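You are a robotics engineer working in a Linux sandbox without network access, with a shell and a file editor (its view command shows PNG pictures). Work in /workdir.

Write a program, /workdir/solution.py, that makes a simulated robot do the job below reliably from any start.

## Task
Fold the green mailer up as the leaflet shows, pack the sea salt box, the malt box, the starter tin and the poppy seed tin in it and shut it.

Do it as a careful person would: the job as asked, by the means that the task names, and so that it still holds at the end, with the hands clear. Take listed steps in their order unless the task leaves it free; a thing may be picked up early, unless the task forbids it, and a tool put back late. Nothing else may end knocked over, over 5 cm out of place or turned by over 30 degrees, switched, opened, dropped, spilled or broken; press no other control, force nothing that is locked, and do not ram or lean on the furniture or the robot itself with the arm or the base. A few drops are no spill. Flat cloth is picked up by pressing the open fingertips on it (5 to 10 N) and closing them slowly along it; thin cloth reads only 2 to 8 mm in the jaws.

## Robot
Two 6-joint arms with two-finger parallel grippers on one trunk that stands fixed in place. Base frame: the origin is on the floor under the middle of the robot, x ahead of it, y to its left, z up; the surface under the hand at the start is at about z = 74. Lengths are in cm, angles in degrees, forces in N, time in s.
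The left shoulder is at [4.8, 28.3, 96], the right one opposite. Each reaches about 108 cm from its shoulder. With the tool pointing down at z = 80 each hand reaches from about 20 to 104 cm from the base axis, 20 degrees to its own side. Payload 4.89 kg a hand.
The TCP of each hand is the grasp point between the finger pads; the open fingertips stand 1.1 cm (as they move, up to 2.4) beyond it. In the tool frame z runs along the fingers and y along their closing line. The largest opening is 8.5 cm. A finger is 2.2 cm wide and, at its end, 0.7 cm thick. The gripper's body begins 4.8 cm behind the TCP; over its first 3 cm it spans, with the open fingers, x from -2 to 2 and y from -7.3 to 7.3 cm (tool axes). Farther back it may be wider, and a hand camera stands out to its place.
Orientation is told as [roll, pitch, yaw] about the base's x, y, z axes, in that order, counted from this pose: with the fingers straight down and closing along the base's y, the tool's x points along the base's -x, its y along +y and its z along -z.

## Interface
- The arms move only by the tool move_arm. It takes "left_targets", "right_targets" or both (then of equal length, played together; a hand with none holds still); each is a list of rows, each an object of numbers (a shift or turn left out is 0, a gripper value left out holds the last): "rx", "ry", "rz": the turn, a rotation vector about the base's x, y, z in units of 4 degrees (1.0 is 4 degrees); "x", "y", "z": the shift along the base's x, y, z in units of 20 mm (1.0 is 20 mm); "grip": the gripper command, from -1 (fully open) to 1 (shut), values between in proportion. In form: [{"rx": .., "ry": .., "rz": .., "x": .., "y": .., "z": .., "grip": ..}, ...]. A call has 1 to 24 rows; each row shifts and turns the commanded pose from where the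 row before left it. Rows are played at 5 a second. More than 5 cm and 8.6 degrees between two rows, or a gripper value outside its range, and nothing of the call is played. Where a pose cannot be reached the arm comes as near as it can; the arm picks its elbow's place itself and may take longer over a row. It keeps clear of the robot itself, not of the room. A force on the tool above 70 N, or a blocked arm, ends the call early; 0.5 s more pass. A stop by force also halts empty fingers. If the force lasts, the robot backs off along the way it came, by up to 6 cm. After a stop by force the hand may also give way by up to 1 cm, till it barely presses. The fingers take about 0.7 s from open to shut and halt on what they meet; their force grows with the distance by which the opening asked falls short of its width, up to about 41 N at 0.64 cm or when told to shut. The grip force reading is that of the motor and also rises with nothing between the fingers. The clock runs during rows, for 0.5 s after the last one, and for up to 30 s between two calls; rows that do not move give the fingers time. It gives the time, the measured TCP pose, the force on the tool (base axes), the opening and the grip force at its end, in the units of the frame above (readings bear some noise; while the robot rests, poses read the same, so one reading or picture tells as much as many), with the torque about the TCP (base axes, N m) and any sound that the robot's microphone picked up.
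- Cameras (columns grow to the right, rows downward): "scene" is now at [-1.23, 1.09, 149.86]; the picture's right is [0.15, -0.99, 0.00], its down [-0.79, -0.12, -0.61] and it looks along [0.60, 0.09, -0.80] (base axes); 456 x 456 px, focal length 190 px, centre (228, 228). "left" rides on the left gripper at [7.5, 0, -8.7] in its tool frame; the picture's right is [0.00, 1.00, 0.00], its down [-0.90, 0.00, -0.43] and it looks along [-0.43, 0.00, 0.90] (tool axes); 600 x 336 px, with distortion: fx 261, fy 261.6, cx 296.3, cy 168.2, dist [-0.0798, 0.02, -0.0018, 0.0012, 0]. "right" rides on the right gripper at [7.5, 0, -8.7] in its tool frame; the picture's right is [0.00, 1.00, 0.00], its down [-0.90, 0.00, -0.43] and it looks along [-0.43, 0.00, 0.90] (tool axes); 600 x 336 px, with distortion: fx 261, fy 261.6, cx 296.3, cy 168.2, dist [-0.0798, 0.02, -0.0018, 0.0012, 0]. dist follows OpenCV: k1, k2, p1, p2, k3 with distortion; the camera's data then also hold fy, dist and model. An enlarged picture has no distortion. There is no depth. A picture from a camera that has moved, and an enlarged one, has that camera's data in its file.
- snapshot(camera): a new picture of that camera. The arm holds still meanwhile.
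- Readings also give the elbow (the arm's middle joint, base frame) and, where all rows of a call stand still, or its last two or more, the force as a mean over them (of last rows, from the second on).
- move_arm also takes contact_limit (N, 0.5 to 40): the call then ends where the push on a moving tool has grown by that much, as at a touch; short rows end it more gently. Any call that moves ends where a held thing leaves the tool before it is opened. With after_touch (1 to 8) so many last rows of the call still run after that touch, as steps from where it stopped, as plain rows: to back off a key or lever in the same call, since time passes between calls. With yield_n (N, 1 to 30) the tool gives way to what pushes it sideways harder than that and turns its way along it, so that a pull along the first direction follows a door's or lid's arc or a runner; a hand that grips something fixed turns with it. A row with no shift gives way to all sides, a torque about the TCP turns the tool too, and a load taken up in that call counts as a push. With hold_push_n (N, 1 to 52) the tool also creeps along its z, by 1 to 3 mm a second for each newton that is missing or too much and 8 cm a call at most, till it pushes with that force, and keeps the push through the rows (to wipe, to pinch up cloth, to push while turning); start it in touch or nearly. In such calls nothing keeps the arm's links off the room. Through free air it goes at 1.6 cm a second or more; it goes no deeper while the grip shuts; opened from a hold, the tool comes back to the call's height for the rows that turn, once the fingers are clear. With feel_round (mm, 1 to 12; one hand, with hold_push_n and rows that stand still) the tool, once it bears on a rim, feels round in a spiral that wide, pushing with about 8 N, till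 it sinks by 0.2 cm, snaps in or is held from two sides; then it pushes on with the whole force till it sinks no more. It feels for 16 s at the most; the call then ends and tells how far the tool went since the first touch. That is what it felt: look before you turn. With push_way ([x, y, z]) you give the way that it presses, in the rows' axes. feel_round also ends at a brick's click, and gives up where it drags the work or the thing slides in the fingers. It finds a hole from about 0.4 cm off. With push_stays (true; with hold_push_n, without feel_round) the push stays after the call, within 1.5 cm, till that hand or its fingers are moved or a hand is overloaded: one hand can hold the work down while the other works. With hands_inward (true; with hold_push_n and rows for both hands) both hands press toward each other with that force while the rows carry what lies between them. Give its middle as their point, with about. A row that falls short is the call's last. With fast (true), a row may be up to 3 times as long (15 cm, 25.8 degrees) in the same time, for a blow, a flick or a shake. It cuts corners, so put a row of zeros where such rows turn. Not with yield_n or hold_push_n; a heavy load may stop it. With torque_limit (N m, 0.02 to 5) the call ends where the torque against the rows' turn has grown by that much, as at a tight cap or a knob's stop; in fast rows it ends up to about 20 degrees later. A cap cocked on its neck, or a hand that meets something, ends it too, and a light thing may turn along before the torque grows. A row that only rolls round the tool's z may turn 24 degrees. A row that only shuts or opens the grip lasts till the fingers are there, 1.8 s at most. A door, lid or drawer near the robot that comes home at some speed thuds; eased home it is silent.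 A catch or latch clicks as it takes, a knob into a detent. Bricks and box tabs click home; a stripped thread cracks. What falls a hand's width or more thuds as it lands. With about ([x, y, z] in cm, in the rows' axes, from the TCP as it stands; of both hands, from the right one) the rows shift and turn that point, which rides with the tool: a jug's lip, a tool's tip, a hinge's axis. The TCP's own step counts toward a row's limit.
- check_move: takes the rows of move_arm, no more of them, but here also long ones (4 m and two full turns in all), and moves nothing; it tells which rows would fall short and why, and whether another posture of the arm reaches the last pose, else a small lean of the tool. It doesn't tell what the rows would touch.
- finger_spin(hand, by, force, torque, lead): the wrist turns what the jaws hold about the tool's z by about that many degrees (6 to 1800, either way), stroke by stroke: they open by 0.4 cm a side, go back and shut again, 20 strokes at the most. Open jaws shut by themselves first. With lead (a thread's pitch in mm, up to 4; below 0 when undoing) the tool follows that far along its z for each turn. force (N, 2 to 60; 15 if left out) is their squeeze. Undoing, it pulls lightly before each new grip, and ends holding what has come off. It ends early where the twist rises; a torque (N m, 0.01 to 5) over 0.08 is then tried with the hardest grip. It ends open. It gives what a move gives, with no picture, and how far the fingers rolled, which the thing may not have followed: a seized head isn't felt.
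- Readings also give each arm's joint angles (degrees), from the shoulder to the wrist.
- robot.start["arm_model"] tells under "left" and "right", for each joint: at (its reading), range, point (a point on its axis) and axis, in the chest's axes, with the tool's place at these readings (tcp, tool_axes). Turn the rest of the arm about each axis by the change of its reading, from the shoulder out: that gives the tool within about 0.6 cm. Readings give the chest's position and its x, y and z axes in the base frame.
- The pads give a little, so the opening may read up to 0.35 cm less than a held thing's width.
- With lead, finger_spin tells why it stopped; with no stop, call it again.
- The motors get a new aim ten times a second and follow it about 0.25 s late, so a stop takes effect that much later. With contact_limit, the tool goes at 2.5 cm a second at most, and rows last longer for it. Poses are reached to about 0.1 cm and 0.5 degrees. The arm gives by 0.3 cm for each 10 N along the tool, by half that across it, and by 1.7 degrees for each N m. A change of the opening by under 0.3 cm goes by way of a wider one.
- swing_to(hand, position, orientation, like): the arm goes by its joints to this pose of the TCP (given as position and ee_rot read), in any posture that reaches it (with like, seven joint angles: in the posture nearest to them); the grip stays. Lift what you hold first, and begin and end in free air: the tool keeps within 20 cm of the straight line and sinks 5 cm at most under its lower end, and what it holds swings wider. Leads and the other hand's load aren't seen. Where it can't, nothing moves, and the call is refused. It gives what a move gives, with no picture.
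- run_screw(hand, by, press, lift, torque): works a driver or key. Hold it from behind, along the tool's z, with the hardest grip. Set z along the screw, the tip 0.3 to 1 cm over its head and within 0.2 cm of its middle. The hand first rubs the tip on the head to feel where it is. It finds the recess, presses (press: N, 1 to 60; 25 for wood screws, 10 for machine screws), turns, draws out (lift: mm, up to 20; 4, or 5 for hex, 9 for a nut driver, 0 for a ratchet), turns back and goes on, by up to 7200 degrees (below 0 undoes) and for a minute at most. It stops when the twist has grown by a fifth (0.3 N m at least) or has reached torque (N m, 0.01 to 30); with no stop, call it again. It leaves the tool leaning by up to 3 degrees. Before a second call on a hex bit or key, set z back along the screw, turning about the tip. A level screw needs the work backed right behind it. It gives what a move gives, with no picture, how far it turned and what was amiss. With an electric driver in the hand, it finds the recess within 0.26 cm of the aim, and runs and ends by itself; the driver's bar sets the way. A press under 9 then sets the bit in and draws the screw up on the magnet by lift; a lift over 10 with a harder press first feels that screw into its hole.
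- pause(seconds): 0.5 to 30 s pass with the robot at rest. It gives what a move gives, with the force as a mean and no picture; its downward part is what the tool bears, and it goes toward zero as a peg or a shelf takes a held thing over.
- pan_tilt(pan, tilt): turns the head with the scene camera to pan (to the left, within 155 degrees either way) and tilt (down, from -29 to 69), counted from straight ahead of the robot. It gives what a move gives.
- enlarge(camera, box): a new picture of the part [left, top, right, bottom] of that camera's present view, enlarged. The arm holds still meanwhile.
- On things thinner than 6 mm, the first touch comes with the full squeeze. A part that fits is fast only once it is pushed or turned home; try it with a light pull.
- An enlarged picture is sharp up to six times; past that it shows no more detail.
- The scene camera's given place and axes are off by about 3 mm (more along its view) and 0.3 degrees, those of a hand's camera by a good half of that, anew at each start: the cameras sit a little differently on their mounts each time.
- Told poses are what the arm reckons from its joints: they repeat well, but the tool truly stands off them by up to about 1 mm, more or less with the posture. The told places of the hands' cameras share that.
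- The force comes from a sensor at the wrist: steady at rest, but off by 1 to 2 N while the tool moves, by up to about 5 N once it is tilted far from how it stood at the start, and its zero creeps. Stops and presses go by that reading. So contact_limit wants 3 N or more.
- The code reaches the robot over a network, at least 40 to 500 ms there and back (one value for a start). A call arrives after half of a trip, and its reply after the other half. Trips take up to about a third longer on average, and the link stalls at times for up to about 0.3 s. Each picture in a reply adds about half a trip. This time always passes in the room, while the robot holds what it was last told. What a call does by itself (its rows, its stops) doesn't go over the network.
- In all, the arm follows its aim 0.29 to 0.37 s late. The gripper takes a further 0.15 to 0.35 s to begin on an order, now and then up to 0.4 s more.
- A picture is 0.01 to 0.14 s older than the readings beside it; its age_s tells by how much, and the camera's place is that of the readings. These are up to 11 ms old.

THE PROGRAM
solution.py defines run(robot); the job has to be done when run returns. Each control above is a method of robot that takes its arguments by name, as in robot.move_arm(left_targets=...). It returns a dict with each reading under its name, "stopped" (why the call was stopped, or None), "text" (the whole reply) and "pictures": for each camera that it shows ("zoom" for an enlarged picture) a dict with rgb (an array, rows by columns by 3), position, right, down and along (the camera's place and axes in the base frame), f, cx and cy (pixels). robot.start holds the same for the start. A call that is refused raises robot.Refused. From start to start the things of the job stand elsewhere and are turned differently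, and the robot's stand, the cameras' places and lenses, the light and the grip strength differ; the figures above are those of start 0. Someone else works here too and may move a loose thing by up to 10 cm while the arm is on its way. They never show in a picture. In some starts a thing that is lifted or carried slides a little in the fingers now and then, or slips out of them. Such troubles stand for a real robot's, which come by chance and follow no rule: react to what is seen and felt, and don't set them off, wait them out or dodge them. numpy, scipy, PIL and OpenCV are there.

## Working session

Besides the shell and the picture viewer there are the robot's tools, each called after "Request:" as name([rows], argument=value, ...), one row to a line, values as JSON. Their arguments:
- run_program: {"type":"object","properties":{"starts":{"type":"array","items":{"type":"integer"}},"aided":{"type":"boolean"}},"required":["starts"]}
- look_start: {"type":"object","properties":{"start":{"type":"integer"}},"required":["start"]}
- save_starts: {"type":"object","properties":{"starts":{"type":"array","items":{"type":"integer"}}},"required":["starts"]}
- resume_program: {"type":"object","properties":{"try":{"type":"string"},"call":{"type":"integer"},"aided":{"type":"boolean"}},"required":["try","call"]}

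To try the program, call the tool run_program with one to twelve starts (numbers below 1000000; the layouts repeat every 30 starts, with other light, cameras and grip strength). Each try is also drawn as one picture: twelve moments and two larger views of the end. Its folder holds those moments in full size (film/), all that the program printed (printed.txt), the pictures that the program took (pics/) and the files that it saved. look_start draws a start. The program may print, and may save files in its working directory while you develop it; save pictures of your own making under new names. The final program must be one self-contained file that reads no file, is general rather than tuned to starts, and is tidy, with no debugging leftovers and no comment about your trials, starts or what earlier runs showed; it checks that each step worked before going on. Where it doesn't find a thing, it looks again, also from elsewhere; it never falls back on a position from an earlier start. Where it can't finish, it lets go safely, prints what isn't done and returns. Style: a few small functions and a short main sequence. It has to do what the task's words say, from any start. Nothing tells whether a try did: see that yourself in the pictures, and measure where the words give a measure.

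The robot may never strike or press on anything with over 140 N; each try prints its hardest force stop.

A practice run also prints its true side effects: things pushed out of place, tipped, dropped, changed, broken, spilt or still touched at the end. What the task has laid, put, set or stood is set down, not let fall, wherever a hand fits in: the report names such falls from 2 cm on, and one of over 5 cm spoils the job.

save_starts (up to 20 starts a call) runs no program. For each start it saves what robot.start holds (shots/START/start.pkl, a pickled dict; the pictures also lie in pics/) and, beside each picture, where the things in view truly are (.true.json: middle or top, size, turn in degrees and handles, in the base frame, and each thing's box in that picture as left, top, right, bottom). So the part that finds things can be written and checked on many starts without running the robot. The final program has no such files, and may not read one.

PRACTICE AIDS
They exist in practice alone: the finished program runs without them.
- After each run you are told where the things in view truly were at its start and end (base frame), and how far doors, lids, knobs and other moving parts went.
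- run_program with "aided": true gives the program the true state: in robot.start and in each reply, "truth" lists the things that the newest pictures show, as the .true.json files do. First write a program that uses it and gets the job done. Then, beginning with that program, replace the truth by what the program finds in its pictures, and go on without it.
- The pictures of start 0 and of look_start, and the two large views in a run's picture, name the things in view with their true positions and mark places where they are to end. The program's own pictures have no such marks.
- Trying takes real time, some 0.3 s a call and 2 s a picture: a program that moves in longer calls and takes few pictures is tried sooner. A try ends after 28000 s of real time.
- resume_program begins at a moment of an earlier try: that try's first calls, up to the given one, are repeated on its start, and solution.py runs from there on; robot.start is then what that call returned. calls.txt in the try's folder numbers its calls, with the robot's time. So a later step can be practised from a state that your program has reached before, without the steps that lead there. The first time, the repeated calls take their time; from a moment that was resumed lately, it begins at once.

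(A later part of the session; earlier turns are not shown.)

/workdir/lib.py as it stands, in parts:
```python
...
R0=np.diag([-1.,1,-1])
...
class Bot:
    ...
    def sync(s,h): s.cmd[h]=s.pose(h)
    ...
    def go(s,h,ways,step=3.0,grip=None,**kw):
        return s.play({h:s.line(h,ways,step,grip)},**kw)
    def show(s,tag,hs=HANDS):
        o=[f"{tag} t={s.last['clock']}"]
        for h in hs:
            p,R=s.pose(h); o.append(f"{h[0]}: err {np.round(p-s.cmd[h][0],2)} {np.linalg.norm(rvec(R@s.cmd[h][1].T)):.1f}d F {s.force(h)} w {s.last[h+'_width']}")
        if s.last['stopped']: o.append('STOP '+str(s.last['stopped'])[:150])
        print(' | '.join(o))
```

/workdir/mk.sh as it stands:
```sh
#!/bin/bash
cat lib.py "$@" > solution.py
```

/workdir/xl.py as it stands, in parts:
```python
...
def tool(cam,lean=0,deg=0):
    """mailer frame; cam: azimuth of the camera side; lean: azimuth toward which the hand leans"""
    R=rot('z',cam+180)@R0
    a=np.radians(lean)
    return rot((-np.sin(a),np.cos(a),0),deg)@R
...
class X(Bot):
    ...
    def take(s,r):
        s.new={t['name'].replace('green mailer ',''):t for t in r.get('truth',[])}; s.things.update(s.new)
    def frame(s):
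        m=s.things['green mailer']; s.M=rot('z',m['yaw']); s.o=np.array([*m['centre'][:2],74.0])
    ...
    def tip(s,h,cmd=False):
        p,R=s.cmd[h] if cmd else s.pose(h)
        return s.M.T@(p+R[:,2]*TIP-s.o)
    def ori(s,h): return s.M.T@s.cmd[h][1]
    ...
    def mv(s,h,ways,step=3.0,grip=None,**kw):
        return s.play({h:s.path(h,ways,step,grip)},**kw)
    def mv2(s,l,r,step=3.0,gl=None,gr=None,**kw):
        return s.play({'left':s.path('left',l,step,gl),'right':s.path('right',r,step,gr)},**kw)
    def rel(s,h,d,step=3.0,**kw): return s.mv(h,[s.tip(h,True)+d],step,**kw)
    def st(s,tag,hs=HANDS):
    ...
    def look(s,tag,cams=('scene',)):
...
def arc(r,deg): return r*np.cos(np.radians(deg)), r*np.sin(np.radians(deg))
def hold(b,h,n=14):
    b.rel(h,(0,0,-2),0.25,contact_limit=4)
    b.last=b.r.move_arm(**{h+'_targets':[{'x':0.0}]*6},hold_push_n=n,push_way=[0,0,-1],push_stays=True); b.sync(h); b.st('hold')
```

Request:
run_program(starts=[13], aided=true)

```text
start 13: the program ran to its end; ended at 75 s after 47 calls; force stops 0; side effects: kit box is still touched; picture: runs/013_start13/film.png
truly, at the start (base frame, cm): green mailer middle [73.3, -0.8, 74.1], turned -92.0 degrees; sea salt box middle [98.5, 17.3, 74.9], turned -87.0 degrees; green mailer inside top [73.7, -0.8, 74.3], turned -92.0 degrees; malt box middle [95.3, -21.2, 74.9], turned -102.0 degrees; starter tin middle [73.9, 34.3, 74.9], turned 20.0 degrees; poppy seed tin middle [79.3, -27.0, 74.9], turned -51.0 degrees; green mailer right inner wall middle [72.7, -19.9, 74.1], turned to 0.0 degrees (shut 90.0, open 0.0); green mailer right wall top middle [72.8, -16.6, 74.1], turned to 0.0 degrees (shut 90.0, open 0.0); green mailer right front ear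 middle [64.6, -11.9, 74.1], turned to -0.0 degrees (shut 90.0, open 0.0); green mailer right outer wall middle [72.9, -13.2, 74.1], turned to -0.0 degrees (shut 90.0, open 0.0); green mailer right back ear middle [81.2, -12.5, 74.1], turned to 0.0 degrees (shut 90.0, open 0.0); green mailer left front ear middle [65.3, 10.8, 74.1], turned to -0.0 degrees (shut 90.0, open 0.0); green mailer front wall middle [64.8, -0.6, 74.1], turned to 0.0 degrees (shut 90.0, open 0.0); green mailer left wall top middle [73.7, 14.9, 74.1], turned to 0.0 degrees (shut 90.0, open 0.0); green mailer left inner wall middle [73.8, 18.3, 74.1], turned to 0.0 degrees (shut 90.0, open 0.0); green mailer left outer wall middle [73.6, 11.6, 74.1], turned to -0.0 degrees (shut 90.0, open 0.0)
truly, at the end (base frame, cm): green mailer middle [73.6, -0.8, 74.1], turned -91.0 degrees; sea salt box middle [98.5, 17.3, 74.9], turned -87.0 degrees; green mailer inside top [74.0, -0.8, 74.3], turned -91.0 degrees; malt box middle [95.3, -21.2, 74.9], turned -102.0 degrees; starter tin middle [73.9, 34.3, 74.9], turned 20.0 degrees; poppy seed tin middle [79.3, -27.0, 74.9], turned -51.0 degrees; green mailer left outer wall middle [73.8, 11.6, 74.2], turned to 0.1 degrees (shut 90.0, open 0.0); green mailer back wall middle [82.0, -1.0, 74.1], turned to 0.0 degrees (shut 90.0, open 0.0); green mailer left back ear middle [82.1, 10.4, 74.2], turned to 0.0 degrees (shut 90.0, open 0.0); green mailer front wall middle [65.1, -0.7, 74.2], turned to 0.1 degrees (shut 90.0, open 0.0); green mailer left wall top middle [73.9, 15.0, 74.2], turned to -0.0 degrees (shut 90.0, open 0.0); green mailer left front ear middle [65.5, 10.7, 74.2], turned to 0.0 degrees (shut 90.0, open 0.0); green mailer right lid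 wing middle [90.1, -11.6, 74.2], turned to -0.0 degrees (shut 90.0, open 0.0); green mailer left inner wall middle [73.9, 18.3, 74.2], turned to -0.0 degrees (shut 90.0, open 0.0); green mailer lid middle [90.3, -1.1, 74.2], turned to -0.0 degrees (shut 90.0, open 0.0); green mailer right outer wall middle [73.3, -13.2, 74.2], turned to 1.2 degrees (shut 90.0, open 0.0)
truly, parts that move: green mailer right inner wall turns from 90 (shut) to 0 (open) degrees: 0 at the start, -1.3 to 11 on the way, -1.3 at the end; green mailer right wall top turns from 90 (shut) to 0 (open) degrees: 0 at the start, -1.2 to 11.6 on the way, -1.2 at the end; green mailer right front ear turns from 90 (shut) to 0 (open) degrees: -0 at the start, -0 to -0 on the way, 0 at the end; green mailer right outer wall turns from 90 (shut) to 0 (open) degrees: -0 at the start, -0 to 8.9 on the way, 1.2 at the end; green mailer right back ear turns from 90 (shut) to 0 (open) degrees: 0 at the start, 0 to 0 on the way, 0 at the end; green mailer left front ear turns from 90 (shut) to 0 (open) degrees: -0 at the start, -0 to -0 on the way, 0 at the end; green mailer front wall turns from 90 (shut) to 0 (open) degrees: 0 at the start, 0 to 0.1 on the way, 0.1 at the end; green mailer left wall top turns from 90 (shut) to 0 (open) degrees: 0 at the start, 0 to 0 on the way, -0 at the end
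hold t=9.6 | l: [-3.00 1.04 0.91] F[-3.2 -6.4 18.4] | r: [2.46 -13.30 12.03] F[0.1 -0.3 0.2]
edge t=17.0 | r: [2.56 -12.55 0.08] F[0.1 -0.8 -0.5]
in t=18.1 | r: [2.53 -12.36 0.01] F[1.4 -6.9 2.1]
top t=19.8 | r: [2.53 -10.45 4.05] F[0.3 0.1 -0.6]
  LOOK front: m=[0.1 0.2 0.1] yaw -91.0 tilt 0  
  LOOK rel: m=[0.1 0.2 0.1] yaw -91.0 tilt 0  
edge t=36.4 | r: [23.17 0.10 0.09] F[1.2 0.7 -0.4]
in t=37.5 | r: [23.12 0.09 0.06] F[9.3 -0.9 -0.1]
a5 t=38.9 | r: [23.02 0.08 1.11] F[8.6 -1.6 -0.1]
a10 t=40.2 | r: [22.82 0.07 2.14] F[5.8 -1.2 0.1]
a15 t=41.5 | r: [22.53 0.06 3.29] F[5.1 -2.3 0.7]
a20 t=42.8 | r: [22.15 0.07 4.32] F[4.2 -1.9 0.0]
a30 t=44.3 | r: [21.04 0.06 6.30] F[-0.4 -0.6 -0.3]
a40 t=46.0 | r: [19.79 0.03 8.01] F[0.2 -0.4 -0.5]
  LOOK side: m=[-0.   0.3  0.1] yaw -91.0 tilt 0  
  LOOK rel: m=[-0.   0.3  0.1] yaw -91.0 tilt 0  
far t=53.7 | l: [-3.09 1.26 0.90] F[-2.1 -1.2 16.4] | r: [9.45 23.66 10.54] F[-0.5 -0.7 0.2] ERR[6.45 -5.64 2.54]
far t=54.8 | l: [-3.09 1.26 0.90] F[-2.1 -1.2 17.0] | r: [9.47 23.66 10.56] F[0.1 -0.3 0.1] ERR[6.47 -5.64 2.56]
edge t=63.0 | r: [9.47 22.08 1.65] F[-0.5 0.3 0.1] ERR[6.47 -5.72 2.55]
in t=64.2 | r: [9.44 21.65 2.56] F[-0.2 -0.4 0.0] ERR[6.44 -5.75 2.51]
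a3 t=65.6 | r: [9.53 21.70 3.75] F[-0.3 -0.5 -0.5] ERR[6.53 -5.67 2.56]
a6 t=66.9 | r: [9.52 21.62 4.83] F[0.1 -0.2 -0.3] ERR[6.52 -5.66 2.51]
a9 t=68.2 | r: [9.54 21.43 6.03] F[0.4 0.2 -0.4] ERR[6.54 -5.71 2.58]
a12 t=69.6 | r: [9.44 21.23 7.10] F[-0.2 -0.3 0.1] ERR[6.44 -5.69 2.53]
a16 t=70.9 | r: [9.48 20.88 8.58] F[-0.5 0.1 -0.2] ERR[6.48 -5.67 2.54]
a20 t=72.2 | r: [9.44 20.42 9.96] F[0.0 -0.8 -0.5] ERR[6.44 -5.67 2.48]
a25 t=73.6 | r: [9.51 19.76 11.74] F[-0.3 -0.2 0.0] ERR[6.51 -5.61 2.51]
  LOOK lid: m=[-0.   0.3  0.1] yaw -91.0 tilt 0
```

```bash
cd /workdir
cat > e4.py <<'EOF'
def mean(b,h,tag):
    b.last=b.r.pause(seconds=1.0); print('   mean',tag,np.round(b.M.T@b.last[h+'_mean force'],2))
def run(robot):
    b=X(robot)
    RL=tool(0,180,25); RR=tool(180,0,25)
    b.mv2([((-7,2,12),RL)],[((7,2,12),RR)],gl=1,gr=1)
    b.mv2([(-7,2,1.5)],[(7,2,1.5)])
    b.mv2([(-7,2,0.5)],[(7,2,0.5)],0.5); b.st('press')
    b.mv2([(-7,-5,0.5)],[(7,-5,0.5)],1); b.st('drag')
    b.mv2([(-7,-5,6)],[(7,-5,8)]); b.look('dragged',('left',)); b.frame()
    RL=tool(0,180,30); RR=tool(-90,-90,30)
    b.mv2([((-3,3,3),RL)],[((7,-8,10),tool(-90,0,0)),((3,-15,5),RR)])
    hold(b,'left',15)
    def pt(a,r=4.5,off=0.15):
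        # the finger's upper front edge lies on the wall's outer face
        c,s=arc(r,a); R=b.ori('right'); q=np.array([3,-5.4-c-off*np.sin(np.radians(a)),0.15+s-off*np.cos(np.radians(a))])
        return q+R[:,0]*1.1
    b.mv('right',[(3,-15,-2),pt(-15)]); mean(b,'right','free')
    for a in (5,10,15,20,30,45):
        b.mv('right',[pt(a)],1); mean(b,'right',a)
    b.look('45',('left',))
    b.mv('right',[pt(20),pt(-10)],1); b.look('rel45',('left',))
    for top in (70,90,110,130,150):
        if top==110: b.mv('right',[(b.tip('right',True)+(0,0,0.2),tool(-90,-90,15))])
        w=[pt(a) for a in range(10,top+1,10)]
        b.mv('right',w,1.5); mean(b,'right',top)
        b.look(f'{top}',('left',))
        b.mv('right',w[::-1],1.5)
        b.look(f'rel{top}',('left',))
    robot.pause(seconds=30)
    b.look('rel',('left','scene'))
EOF
./mk.sh xl.py e4.py
```

```text
(no output)
```

Request:
run_program(starts=[13], aided=true)

```text
start 13: the program ran to its end; ended at 123 s after 55 calls; force stops 0; side effects: kit box is still touched; picture: runs/014_start13/film.png
truly, at the start (base frame, cm): green mailer middle [73.3, -0.8, 74.1], turned -92.0 degrees; sea salt box middle [98.5, 17.3, 74.9], turned -87.0 degrees; green mailer inside top [73.7, -0.8, 74.3], turned -92.0 degrees; malt box middle [95.3, -21.2, 74.9], turned -102.0 degrees; starter tin middle [73.9, 34.3, 74.9], turned 20.0 degrees; poppy seed tin middle [79.3, -27.0, 74.9], turned -51.0 degrees; green mailer right inner wall middle [72.7, -19.9, 74.1], turned to 0.0 degrees (shut 90.0, open 0.0); green mailer right wall top middle [72.8, -16.6, 74.1], turned to 0.0 degrees (shut 90.0, open 0.0); green mailer right front ear middle [64.6, -11.9, 74.1], turned to -0.0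 degrees (shut 90.0, open 0.0); green mailer right outer wall middle [72.9, -13.2, 74.1], turned to -0.0 degrees (shut 90.0, open 0.0); green mailer right back ear middle [81.2, -12.5, 74.1], turned to 0.0 degrees (shut 90.0, open 0.0); green mailer left front ear middle [65.3, 10.8, 74.1], turned to -0.0 degrees (shut 90.0, open 0.0); green mailer front wall middle [64.8, -0.6, 74.1], turned to 0.0 degrees (shut 90.0, open 0.0); green mailer left wall top middle [73.7, 14.9, 74.1], turned to 0.0 degrees (shut 90.0, open 0.0); green mailer left inner wall middle [73.8, 18.3, 74.1], turned to 0.0 degrees (shut 90.0, open 0.0); green mailer left outer wall middle [73.6, 11.6, 74.1], turned to -0.0 degrees (shut 90.0, open 0.0)
truly, at the end (base frame, cm): green mailer middle [69.2, -0.9, 74.1], turned -87.0 degrees; green mailer inside top [69.6, -0.9, 74.3], turned -87.0 degrees; malt box middle [95.3, -21.2, 74.9], turned -102.0 degrees; starter tin middle [73.9, 34.3, 74.9], turned 20.0 degrees; poppy seed tin middle [79.3, -27.0, 74.9], turned -51.0 degrees; green mailer front wall middle [63.1, -1.2, 77.1], turned to 76.7 degrees (shut 90.0, open 0.0); green mailer back wall middle [77.6, -0.5, 74.2], turned to 0.1 degrees (shut 90.0, open 0.0); green mailer left outer wall middle [68.6, 11.5, 74.2], turned to 0.1 degrees (shut 90.0, open 0.0); green mailer left back ear middle [76.9, 10.8, 74.2], turned to 0.1 degrees (shut 90.0, open 0.0); green mailer right front ear middle [63.6, -12.6, 77.0], turned to -1.0 degrees (shut 90.0, open 0.0); green mailer left front ear middle [62.5, 10.1, 77.0], turned to -1.0 degrees (shut 90.0, open 0.0); green mailer left wall top middle [68.4, 14.8, 74.2], turned to -0.0 degrees (shut 90.0, open 0.0); green mailer lid middle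 [85.9, -0.1, 74.2], turned to -0.1 degrees (shut 90.0, open 0.0); green mailer left inner wall middle [68.2, 18.2, 74.2], turned to -0.0 degrees (shut 90.0, open 0.0); green mailer left lid wing middle [85.4, 10.3, 74.2], turned to 0.0 degrees (shut 90.0, open 0.0); green mailer right outer wall middle [69.8, -13.3, 74.2], turned to 0.1 degrees (shut 90.0, open 0.0)
truly, parts that move: green mailer right inner wall turns from 90 (shut) to 0 (open) degrees: 0 at the start, 0 to 0 on the way, 0 at the end; green mailer right wall top turns from 90 (shut) to 0 (open) degrees: 0 at the start, 0 to 0 on the way, -0 at the end; green mailer right front ear turns from 90 (shut) to 0 (open) degrees: -0 at the start, -4.6 to -0 on the way, -1 at the end; green mailer right outer wall turns from 90 (shut) to 0 (open) degrees: -0 at the start, -0 to 0.5 on the way, 0.1 at the end; green mailer right back ear turns from 90 (shut) to 0 (open) degrees: 0 at the start, 0 to 0 on the way, 0 at the end; green mailer left front ear turns from 90 (shut) to 0 (open) degrees: -0 at the start, -4.6 to -0 on the way, -1 at the end; green mailer front wall turns from 90 (shut) to 0 (open) degrees: 0 at the start, 0 to 137.1 on the way, 76.7 at the end; green mailer left wall top turns from 90 (shut) to 0 (open) degrees: 0 at the start, 0 to 0 on the way, -0 at the end
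press t=6.6 | l: [-7.00 2.04 0.84] F[-0.4 -2.2 6.0] | r: [6.96 1.97 0.74] F[0.4 -2.0 1.3]
drag t=8.9 | l: [-7.01 -4.89 0.84] F[-0.9 0.4 3.0] | r: [7.07 -5.04 0.75] F[1.2 0.9 1.1]
  LOOK dragged: m=[ 0.2 -4.8  0.2] yaw -90.0 tilt 0  
hold t=20.2 | l: [-2.90 3.00 0.92] F[-0.7 -5.0 14.7] | r: [2.97 -15.11 5.13] F[-0.1 0.1 0.8]
   mean free [ 1.69 -6.24 -0.17]
   mean 5 [ 0.64 -3.31 -3.05]
   mean 10 [ 0.48 -2.63 -3.11]
   mean 15 [ 0.6  -2.26 -3.08]
   mean 20 [ 1.29 -4.16 -3.37]
   mean 30 [ 2.2  -6.41 -2.23]
   mean 45 [ 0.82 -3.44 -2.34]
  LOOK 45: m=[0.1 0.6 0.5] yaw -88.0 tilt 4  BW=4 FW=34
  LOOK rel45: m=[0.1 0.6 0.1] yaw -88.0 tilt 0  FW=15
   mean 70 [ 0.16 -4.08 -1.16]
  LOOK 70: m=[0.1 0.7 0.1] yaw -87.0 tilt 0  FW=60
  LOOK rel70: m=[0.1 0.7 0.1] yaw -87.0 tilt 0  FW=31
   mean 90 [-0.37 -4.51  0.45]
  LOOK 90: m=[0.1 0.7 0.1] yaw -87.0 tilt 0  FW=78
  LOOK rel90: m=[0.1 0.7 0.1] yaw -87.0 tilt 0  FW=41
   mean 110 [-1.26 -4.32  1.55]
  LOOK 110: m=[0.1 0.7 0.1] yaw -87.0 tilt 0  FW=97
  LOOK rel110: m=[0.1 0.7 0.1] yaw -87.0 tilt 0  FW=52
   mean 130 [-0.61 -2.75  2.92]
  LOOK 130: m=[0.1 0.7 0.1] yaw -87.0 tilt 0  FW=118
  LOOK rel130: m=[0.1 0.7 0.1] yaw -87.0 tilt 0  FW=65
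   mean 150 [ 0.34 -3.69  5.98]
  LOOK 150: m=[0.1 0.7 0.1] yaw -87.0 tilt 0  FW=137 LFE=-5 RFE=-5
  LOOK rel150: m=[0.1 0.7 0.1] yaw -87.0 tilt 0  FW=77
  LOOK rel: m=[0.1 0.7 0.1] yaw -87.0 tilt 0  FW=77
```

```bash
cd /workdir
cat > e5.py <<'EOF'
def run(robot):
    b=X(robot)
    RL=tool(0,180,30); RR=tool(-90,0,0)
    b.mv2([((-3,3,12),RL)],[((2.8,-13.3,12),RR)],gl=1,gr=1)
    b.mv2([((-3,3,2),RL)],[((2.8,-13.3,1),RR)])
    hold(b,'left',20)
    h='right'
    b.rel(h,(0,0,-2),0.25,contact_limit=4)
    b.rel(h,(0,0,0.1)); 
    b.rel(h,(0,1.5,0),0.15,contact_limit=4); b.st('edge')
    p=b.tip(h,True)*[1,1,0]+[0,6.1,0.05]
    def pt(a,r=6.1):
        c,s=arc(r,a); return p+(0,-c,s)
    way=b.M@[0,np.cos(0.2),-np.sin(0.2)]
    b.mv(h,[pt(a) for a in [0]*5+[1,2,4,6,8,10,12,15,18,21,24,28,32,36,40,44,48,52,56]],hold_push_n=11,push_way=list(way),push_stays=True); b.st('top')
    print(b.last['text'].split('\n')[-1])
    b.sync(h)
    b.look('top',('left',))
    b.mv(h,[b.tip(h)]*3); b.st('still')
    b.look('top',('left',))
EOF
./mk.sh xl.py e5.py
```

```text
(no output)
```

Request:
run_program(starts=[13], aided=true)

```text
start 13: the program ran to its end; ended at 23 s after 11 calls; force stops 0; side effects: kit box is still touched; picture: runs/015_start13/film.png
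truly, at the start (base frame, cm): green mailer middle [73.3, -0.8, 74.1], turned -92.0 degrees; sea salt box middle [98.5, 17.3, 74.9], turned -87.0 degrees; green mailer inside top [73.7, -0.8, 74.3], turned -92.0 degrees; malt box middle [95.3, -21.2, 74.9], turned -102.0 degrees; starter tin middle [73.9, 34.3, 74.9], turned 20.0 degrees; poppy seed tin middle [79.3, -27.0, 74.9], turned -51.0 degrees; green mailer right inner wall middle [72.7, -19.9, 74.1], turned to 0.0 degrees (shut 90.0, open 0.0); green mailer right wall top middle [72.8, -16.6, 74.1], turned to 0.0 degrees (shut 90.0, open 0.0); green mailer right front ear middle [64.6, -11.9, 74.1], turned to -0.0 degrees (shut 90.0, open 0.0); green mailer right outer wall middle [72.9, -13.2, 74.1], turned to -0.0 degrees (shut 90.0, open 0.0); green mailer right back ear middle [81.2, -12.5, 74.1], turned to 0.0 degrees (shut 90.0, open 0.0); green mailer left front ear middle [65.3, 10.8, 74.1], turned to -0.0 degrees (shut 90.0, open 0.0); green mailer front wall middle [64.8, -0.6, 74.1], turned to 0.0 degrees (shut 90.0, open 0.0); green mailer left wall top middle [73.7, 14.9, 74.1], turned to 0.0 degrees (shut 90.0, open 0.0); green mailer left inner wall middle [73.8, 18.3, 74.1], turned to 0.0 degrees (shut 90.0, open 0.0); green mailer left outer wall middle [73.6, 11.6, 74.1], turned to -0.0 degrees (shut 90.0, open 0.0)
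truly, at the end (base frame, cm): green mailer middle [73.8, -0.9, 74.1], turned -90.0 degrees; green mailer inside top [74.2, -0.9, 74.3], turned -90.0 degrees; starter tin middle [73.9, 34.3, 74.9], turned 20.0 degrees; poppy seed tin middle [79.3, -27.0, 74.9], turned -51.0 degrees; green mailer front wall middle [65.4, -0.9, 74.2], turned to -0.0 degrees (shut 90.0, open 0.0); green mailer back wall middle [82.2, -0.9, 74.2], turned to 0.1 degrees (shut 90.0, open 0.0); green mailer left outer wall middle [73.8, 11.5, 74.2], turned to 0.0 degrees (shut 90.0, open 0.0); green mailer left back ear middle [82.1, 10.5, 74.2], turned to 0.1 degrees (shut 90.0, open 0.0); green mailer right front ear middle [65.4, -12.2, 74.2], turned to 0.0 degrees (shut 90.0, open 0.0); green mailer left wall top middle [73.8, 14.9, 74.2], turned to -0.0 degrees (shut 90.0, open 0.0); green mailer left front ear middle [65.5, 10.5, 74.2], turned to 0.0 degrees (shut 90.0, open 0.0); green mailer right outer wall middle [73.7, -13.3, 74.2], turned to 0.3 degrees (shut 90.0, open 0.0); green mailer lid middle [90.5, -0.9, 74.2], turned to -0.0 degrees (shut 90.0, open 0.0); green mailer left lid wing middle [90.6, 9.5, 74.2], turned to 0.0 degrees (shut 90.0, open 0.0); green mailer left inner wall middle [73.8, 18.2, 74.2], turned to -0.0 degrees (shut 90.0, open 0.0); green mailer right wall top middle [73.7, -16.7, 74.2], turned to -0.0 degrees (shut 90.0, open 0.0)
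truly, parts that move: green mailer right inner wall turns from 90 (shut) to 0 (open) degrees: 0 at the start, 0 to 0 on the way, 0 at the end; green mailer right wall top turns from 90 (shut) to 0 (open) degrees: 0 at the start, 0 to 0 on the way, -0 at the end; green mailer right front ear turns from 90 (shut) to 0 (open) degrees: -0 at the start, -0 to -0 on the way, 0 at the end; green mailer right outer wall turns from 90 (shut) to 0 (open) degrees: -0 at the start, -0 to 0.3 on the way, 0.3 at the end; green mailer right back ear turns from 90 (shut) to 0 (open) degrees: 0 at the start, 0 to 0 on the way, 0 at the end; green mailer left front ear turns from 90 (shut) to 0 (open) degrees: -0 at the start, -0 to -0 on the way, 0 at the end; green mailer front wall turns from 90 (shut) to 0 (open) degrees: 0 at the start, 0 to 0 on the way, -0 at the end; green mailer left wall top turns from 90 (shut) to 0 (open) degrees: 0 at the start, 0 to 0 on the way, -0 at the end
hold t=9.6 | l: [-3.03 3.03 0.92] F[-1.1 -6.4 19.6] | r: [2.80 -13.30 1.02] F[0.4 0.0 0.2]
edge t=15.1 | l: [-3.03 3.08 0.92] F[-0.7 -5.3 19.0] | r: [2.78 -12.60 0.15] F[0.1 -0.3 -0.4]
top t=20.8 | l: [-3.12 3.35 0.89] F[-1.1 2.6 19.4] | r: [2.76 -7.01 4.48] F[-0.6 -0.1 -0.4] ERR[-0.02 2.90 -0.63]
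head pan, tilt: [4.2, 40.9]
  LOOK top: m=[0.1 0.5 0.1] yaw -90.0 tilt 0  
still t=22.7 | l: [-3.12 3.35 0.89] F[-0.9 2.5 19.1] | r: [2.79 -6.31 4.32] F[0.3 -0.5 -0.5] ERR[0.03 0.70 -0.16]
  LOOK top: m=[0.1 0.5 0.1] yaw -90.0 tilt 0
```

```bash
cd /workdir && ls && cat lib.py xl.py && cat e4.py
```

```text
dev.py
e1.py
e2.py
e3.py
e4.py
e5.py
lib.py
mk.sh
montage.py
pics
runs
shots
solution.py
start0
v
xl.py
import numpy as np, cv2
from scipy.spatial.transform import Rotation as Rot
R0=np.diag([-1.,1,-1])
HANDS=('left','right')
def rot(axis,deg):
    a=np.array({'x':(1,0,0),'y':(0,1,0),'z':(0,0,1)}[axis] if isinstance(axis,str) else axis,float)
    return Rot.from_rotvec(a/np.linalg.norm(a)*np.radians(deg)).as_matrix()
def rvec(R): return np.degrees(Rot.from_matrix(R).as_rotvec())
def rmat(v): return Rot.from_rotvec(np.radians(v)).as_matrix()
class Bot:
    def __init__(s,robot):
        s.r=robot; s.last=robot.start; s.cmd={}; s.grip={}
        for h in HANDS: s.sync(h)
    def pose(s,h):
        return np.array(s.last[h+'_position'],float), Rot.from_euler('xyz',s.last[h+'_ee_rot'],degrees=True).as_matrix()@R0
    def sync(s,h): s.cmd[h]=s.pose(h)
    def force(s,h): return np.array(s.last[h+'_wrist_force'])
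    def rows(s,h,path):
        p,R=s.cmd[h]; out=[]
        for q,Q,g in path:
            d=(q-p)/2; w=rvec(Q@R.T)/4
            row=dict(x=d[0],y=d[1],z=d[2],rx=w[0],ry=w[1],rz=w[2])
            if g is not None: row['grip']=g
            out.append({k:float(v) for k,v in row.items()}); p,R=q,Q
        return out
    def play(s,paths,**kw):
        n=max(len(p) for p in paths.values())
        paths={h:list(p)+[p[-1]]*(n-len(p)) for h,p in paths.items()}
        for i in range(0,n,24):
            args={h+'_targets':s.rows(h,p[i:i+24]) for h,p in paths.items()}
            s.last=s.r.move_arm(**args,**kw)
            for h,p in paths.items(): s.cmd[h]=p[i:i+24][-1][:2]
            if s.last['stopped']:
                for h in HANDS: s.sync(h)
                break
        return s.last
    def line(s,h,ways,step=3.0,grip=None,turn=7.0):
        p,R=s.cmd[h]; out=[]
        for q,Q in ways:
            q=np.array(q,float); Q=R if Q is None else Q
            w=rvec(Q@R.T); n=int(max(1,np.ceil(np.linalg.norm(q-p)/step-1e-6),np.ceil(np.linalg.norm(w)/turn-1e-6)))
            out+=[(p+(q-p)*k/n,rmat(w*k/n)@R,grip) for k in range(1,n+1)]
            p,R=q,Q
        return out
    def go(s,h,ways,step=3.0,grip=None,**kw):
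        return s.play({h:s.line(h,ways,step,grip)},**kw)
    def show(s,tag,hs=HANDS):
        o=[f"{tag} t={s.last['clock']}"]
        for h in hs:
            p,R=s.pose(h); o.append(f"{h[0]}: err {np.round(p-s.cmd[h][0],2)} {np.linalg.norm(rvec(R@s.cmd[h][1].T)):.1f}d F {s.force(h)} w {s.last[h+'_width']}")
        if s.last['stopped']: o.append('STOP '+str(s.last['stopped'])[:150])
        print(' | '.join(o))
TIP=2.39
def tool(cam,lean=0,deg=0):
    """mailer frame; cam: azimuth of the camera side; lean: azimuth toward which the hand leans"""
    R=rot('z',cam+180)@R0
    a=np.radians(lean)
    return rot((-np.sin(a),np.cos(a),0),deg)@R
def low(R,hy=0.7):
    return 1.1*abs(R[2,0])+hy*abs(R[2,1])
class X(Bot):
    def __init__(s,robot):
        Bot.__init__(s,robot); s.things={}; s.take(robot.start); s.frame()
    def take(s,r):
        s.new={t['name'].replace('green mailer ',''):t for t in r.get('truth',[])}; s.things.update(s.new)
    def frame(s):
        m=s.things['green mailer']; s.M=rot('z',m['yaw']); s.o=np.array([*m['centre'][:2],74.0])
    def W(s,tip,R):
        return (s.o+s.M@(np.array(tip,float)-R[:,2]*TIP), s.M@R)
    def tip(s,h,cmd=False):
        p,R=s.cmd[h] if cmd else s.pose(h)
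        return s.M.T@(p+R[:,2]*TIP-s.o)
    def ori(s,h): return s.M.T@s.cmd[h][1]
    def path(s,h,ways,step=3.0,grip=None):
        R=s.ori(h); out=[]
        for w in ways:
            if len(w)==2: w,R=w
            out.append(s.W(w,R))
        return s.line(h,out,step,grip)
    def mv(s,h,ways,step=3.0,grip=None,**kw):
        return s.play({h:s.path(h,ways,step,grip)},**kw)
    def mv2(s,l,r,step=3.0,gl=None,gr=None,**kw):
        return s.play({'left':s.path('left',l,step,gl),'right':s.path('right',r,step,gr)},**kw)
    def rel(s,h,d,step=3.0,**kw): return s.mv(h,[s.tip(h,True)+d],step,**kw)
    def st(s,tag,hs=HANDS):
        o=[f"{tag} t={s.last['clock']}"]
        f=lambda a,n:' '.join(f'{x:.{n}f}' for x in a)
        for h in hs:
            e=s.tip(h)-s.tip(h,True)
            o.append(f"{h[0]}: [{f(s.tip(h),2)}] F[{f(s.M.T@s.force(h),1)}]"+(f" ERR[{f(e,2)}]" if np.linalg.norm(e)>0.4 else ''))
        if s.last['stopped'] and 'as much as was asked' not in s.last['stopped']: o.append('STOP '+str(s.last['stopped'])[:250])
        for l in s.last['text'].split('\n'):
            if 'sound' in l or 'heard' in l or 'click' in l: o.append(l)
        print(' | '.join(o))
    def look(s,tag,cams=('scene',)):
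        seen={}
        for c in cams:
            if c=='scene':
                P=s.r.start['pictures'].get('scene') if not hasattr(s,'sc') else s.sc
                if P is None: P=s.r.snapshot(camera='scene')['pictures']['scene']
                s.sc=P
                d=s.o+s.M@[0,4,4]-P['position']; z=d@P['along']; x=P['cx']+P['f']*(d@P['right'])/z; y=P['cy']+P['f']*(d@P['down'])/z; w=P['f']*26/z
                r=s.r.enlarge(camera='scene',box=[int(x-w),int(y-w),int(x+w),int(y+w)])
            else: r=s.r.snapshot(camera=c)
            s.take(r); seen.update(s.new)
        ab=lambda n:''.join(w[0] for w in n.split()).upper() if n not in('lid',) else 'LID'
        m=s.things['green mailer']
        print(f"  LOOK {tag}: m={np.round(s.M.T@(np.array(m['centre'])-s.o),1)} yaw {m['yaw']} tilt {m['tilt']} ",' '.join(f"{ab(n)}={t['now']:.0f}" for n,t in sorted(seen.items()) if 'now' in t and abs(t['now'])>1.5))
def arc(r,deg): return r*np.cos(np.radians(deg)), r*np.sin(np.radians(deg))
def hold(b,h,n=14):
    b.rel(h,(0,0,-2),0.25,contact_limit=4)
    b.last=b.r.move_arm(**{h+'_targets':[{'x':0.0}]*6},hold_push_n=n,push_way=[0,0,-1],push_stays=True); b.sync(h); b.st('hold')
def mean(b,h,tag):
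    b.last=b.r.pause(seconds=1.0); print('   mean',tag,np.round(b.M.T@b.last[h+'_mean force'],2))
def run(robot):
    b=X(robot)
    RL=tool(0,180,25); RR=tool(180,0,25)
    b.mv2([((-7,2,12),RL)],[((7,2,12),RR)],gl=1,gr=1)
    b.mv2([(-7,2,1.5)],[(7,2,1.5)])
    b.mv2([(-7,2,0.5)],[(7,2,0.5)],0.5); b.st('press')
    b.mv2([(-7,-5,0.5)],[(7,-5,0.5)],1); b.st('drag')
    b.mv2([(-7,-5,6)],[(7,-5,8)]); b.look('dragged',('left',)); b.frame()
    RL=tool(0,180,30); RR=tool(-90,-90,30)
    b.mv2([((-3,3,3),RL)],[((7,-8,10),tool(-90,0,0)),((3,-15,5),RR)])
    hold(b,'left',15)
    def pt(a,r=4.5,off=0.15):
        # the finger's upper front edge lies on the wall's outer face
        c,s=arc(r,a); R=b.ori('right'); q=np.array([3,-5.4-c-off*np.sin(np.radians(a)),0.15+s-off*np.cos(np.radians(a))])
        return q+R[:,0]*1.1
    b.mv('right',[(3,-15,-2),pt(-15)]); mean(b,'right','free')
    for a in (5,10,15,20,30,45):
        b.mv('right',[pt(a)],1); mean(b,'right',a)
    b.look('45',('left',))
    b.mv('right',[pt(20),pt(-10)],1); b.look('rel45',('left',))
    for top in (70,90,110,130,150):
        if top==110: b.mv('right',[(b.tip('right',True)+(0,0,0.2),tool(-90,-90,15))])
        w=[pt(a) for a in range(10,top+1,10)]
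        b.mv('right',w,1.5); mean(b,'right',top)
        b.look(f'{top}',('left',))
        b.mv('right',w[::-1],1.5)
        b.look(f'rel{top}',('left',))
    robot.pause(seconds=30)
    b.look('rel',('left','scene'))
```

View /workdir/start0/pics/000_scene.png

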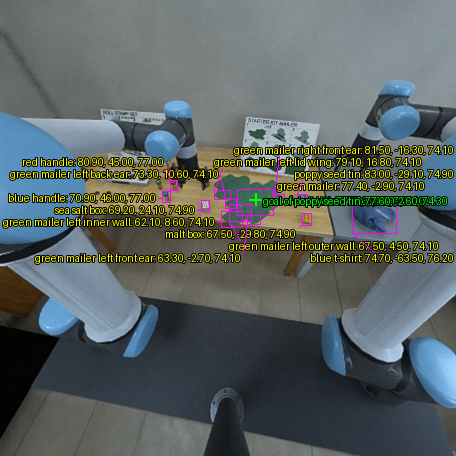

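```bash
cd /workdir && cat > e6.py <<'EOF'
def run(robot):
    b=X(robot)
    def where(tag):
        r=robot.snapshot(camera='left'); b.take(r); m=b.things['green mailer']; print('  ',tag,m['centre'],m['yaw'])
    c=b.o.copy(); c[0]=min(c[0],84)
    print('start',b.o,b.things['green mailer']['yaw'])
    z=74.3+1.1
    R=R0
    def stroke(d,turn,n,step):
        nonlocal c
        b.go('left',[((c[0],c[1],z+6),R0)],grip=-1)
        b.go('left',[((c[0],c[1],z+1),R0)])
        b.go('left',[((c[0],c[1],z-1),R0)],0.25,contact_limit=4)
        p=b.cmd['left'][0]
        k=int(max(np.linalg.norm(d)/step,abs(turn)/(4*step)))
        b.last=robot.move_arm(left_targets=[{'x':0.0}]*4,hold_push_n=n,push_way=[0,0,-1]); b.sync('left'); b.show('pressed',('left',))
        b.last=robot.move_arm(left_targets=[{'x':d[0]/2/k,'y':d[1]/2/k,'rz':turn/4/k}]*k,hold_push_n=n,push_way=[0,0,-1]); b.sync('left'); b.show('moved',('left',))
        print('   hand',np.round(b.cmd['left'][0]-p,2))
        b.go('left',[(b.cmd['left'][0]+(0,0,8),None)]); where(f'{d} {turn} {n} {step}')
    stroke((-5,0),0,8,0.5)
    c[0]-=3
    stroke((5,0),0,20,0.5)
    c[0]+=3
    stroke((-5,0),0,20,1.5)
    c[0]-=3
    stroke((0,0),20,20,0.5)
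    stroke((0,4),0,20,0.5)
EOF
./mk.sh xl.py e6.py
```

```text
(no output)
```

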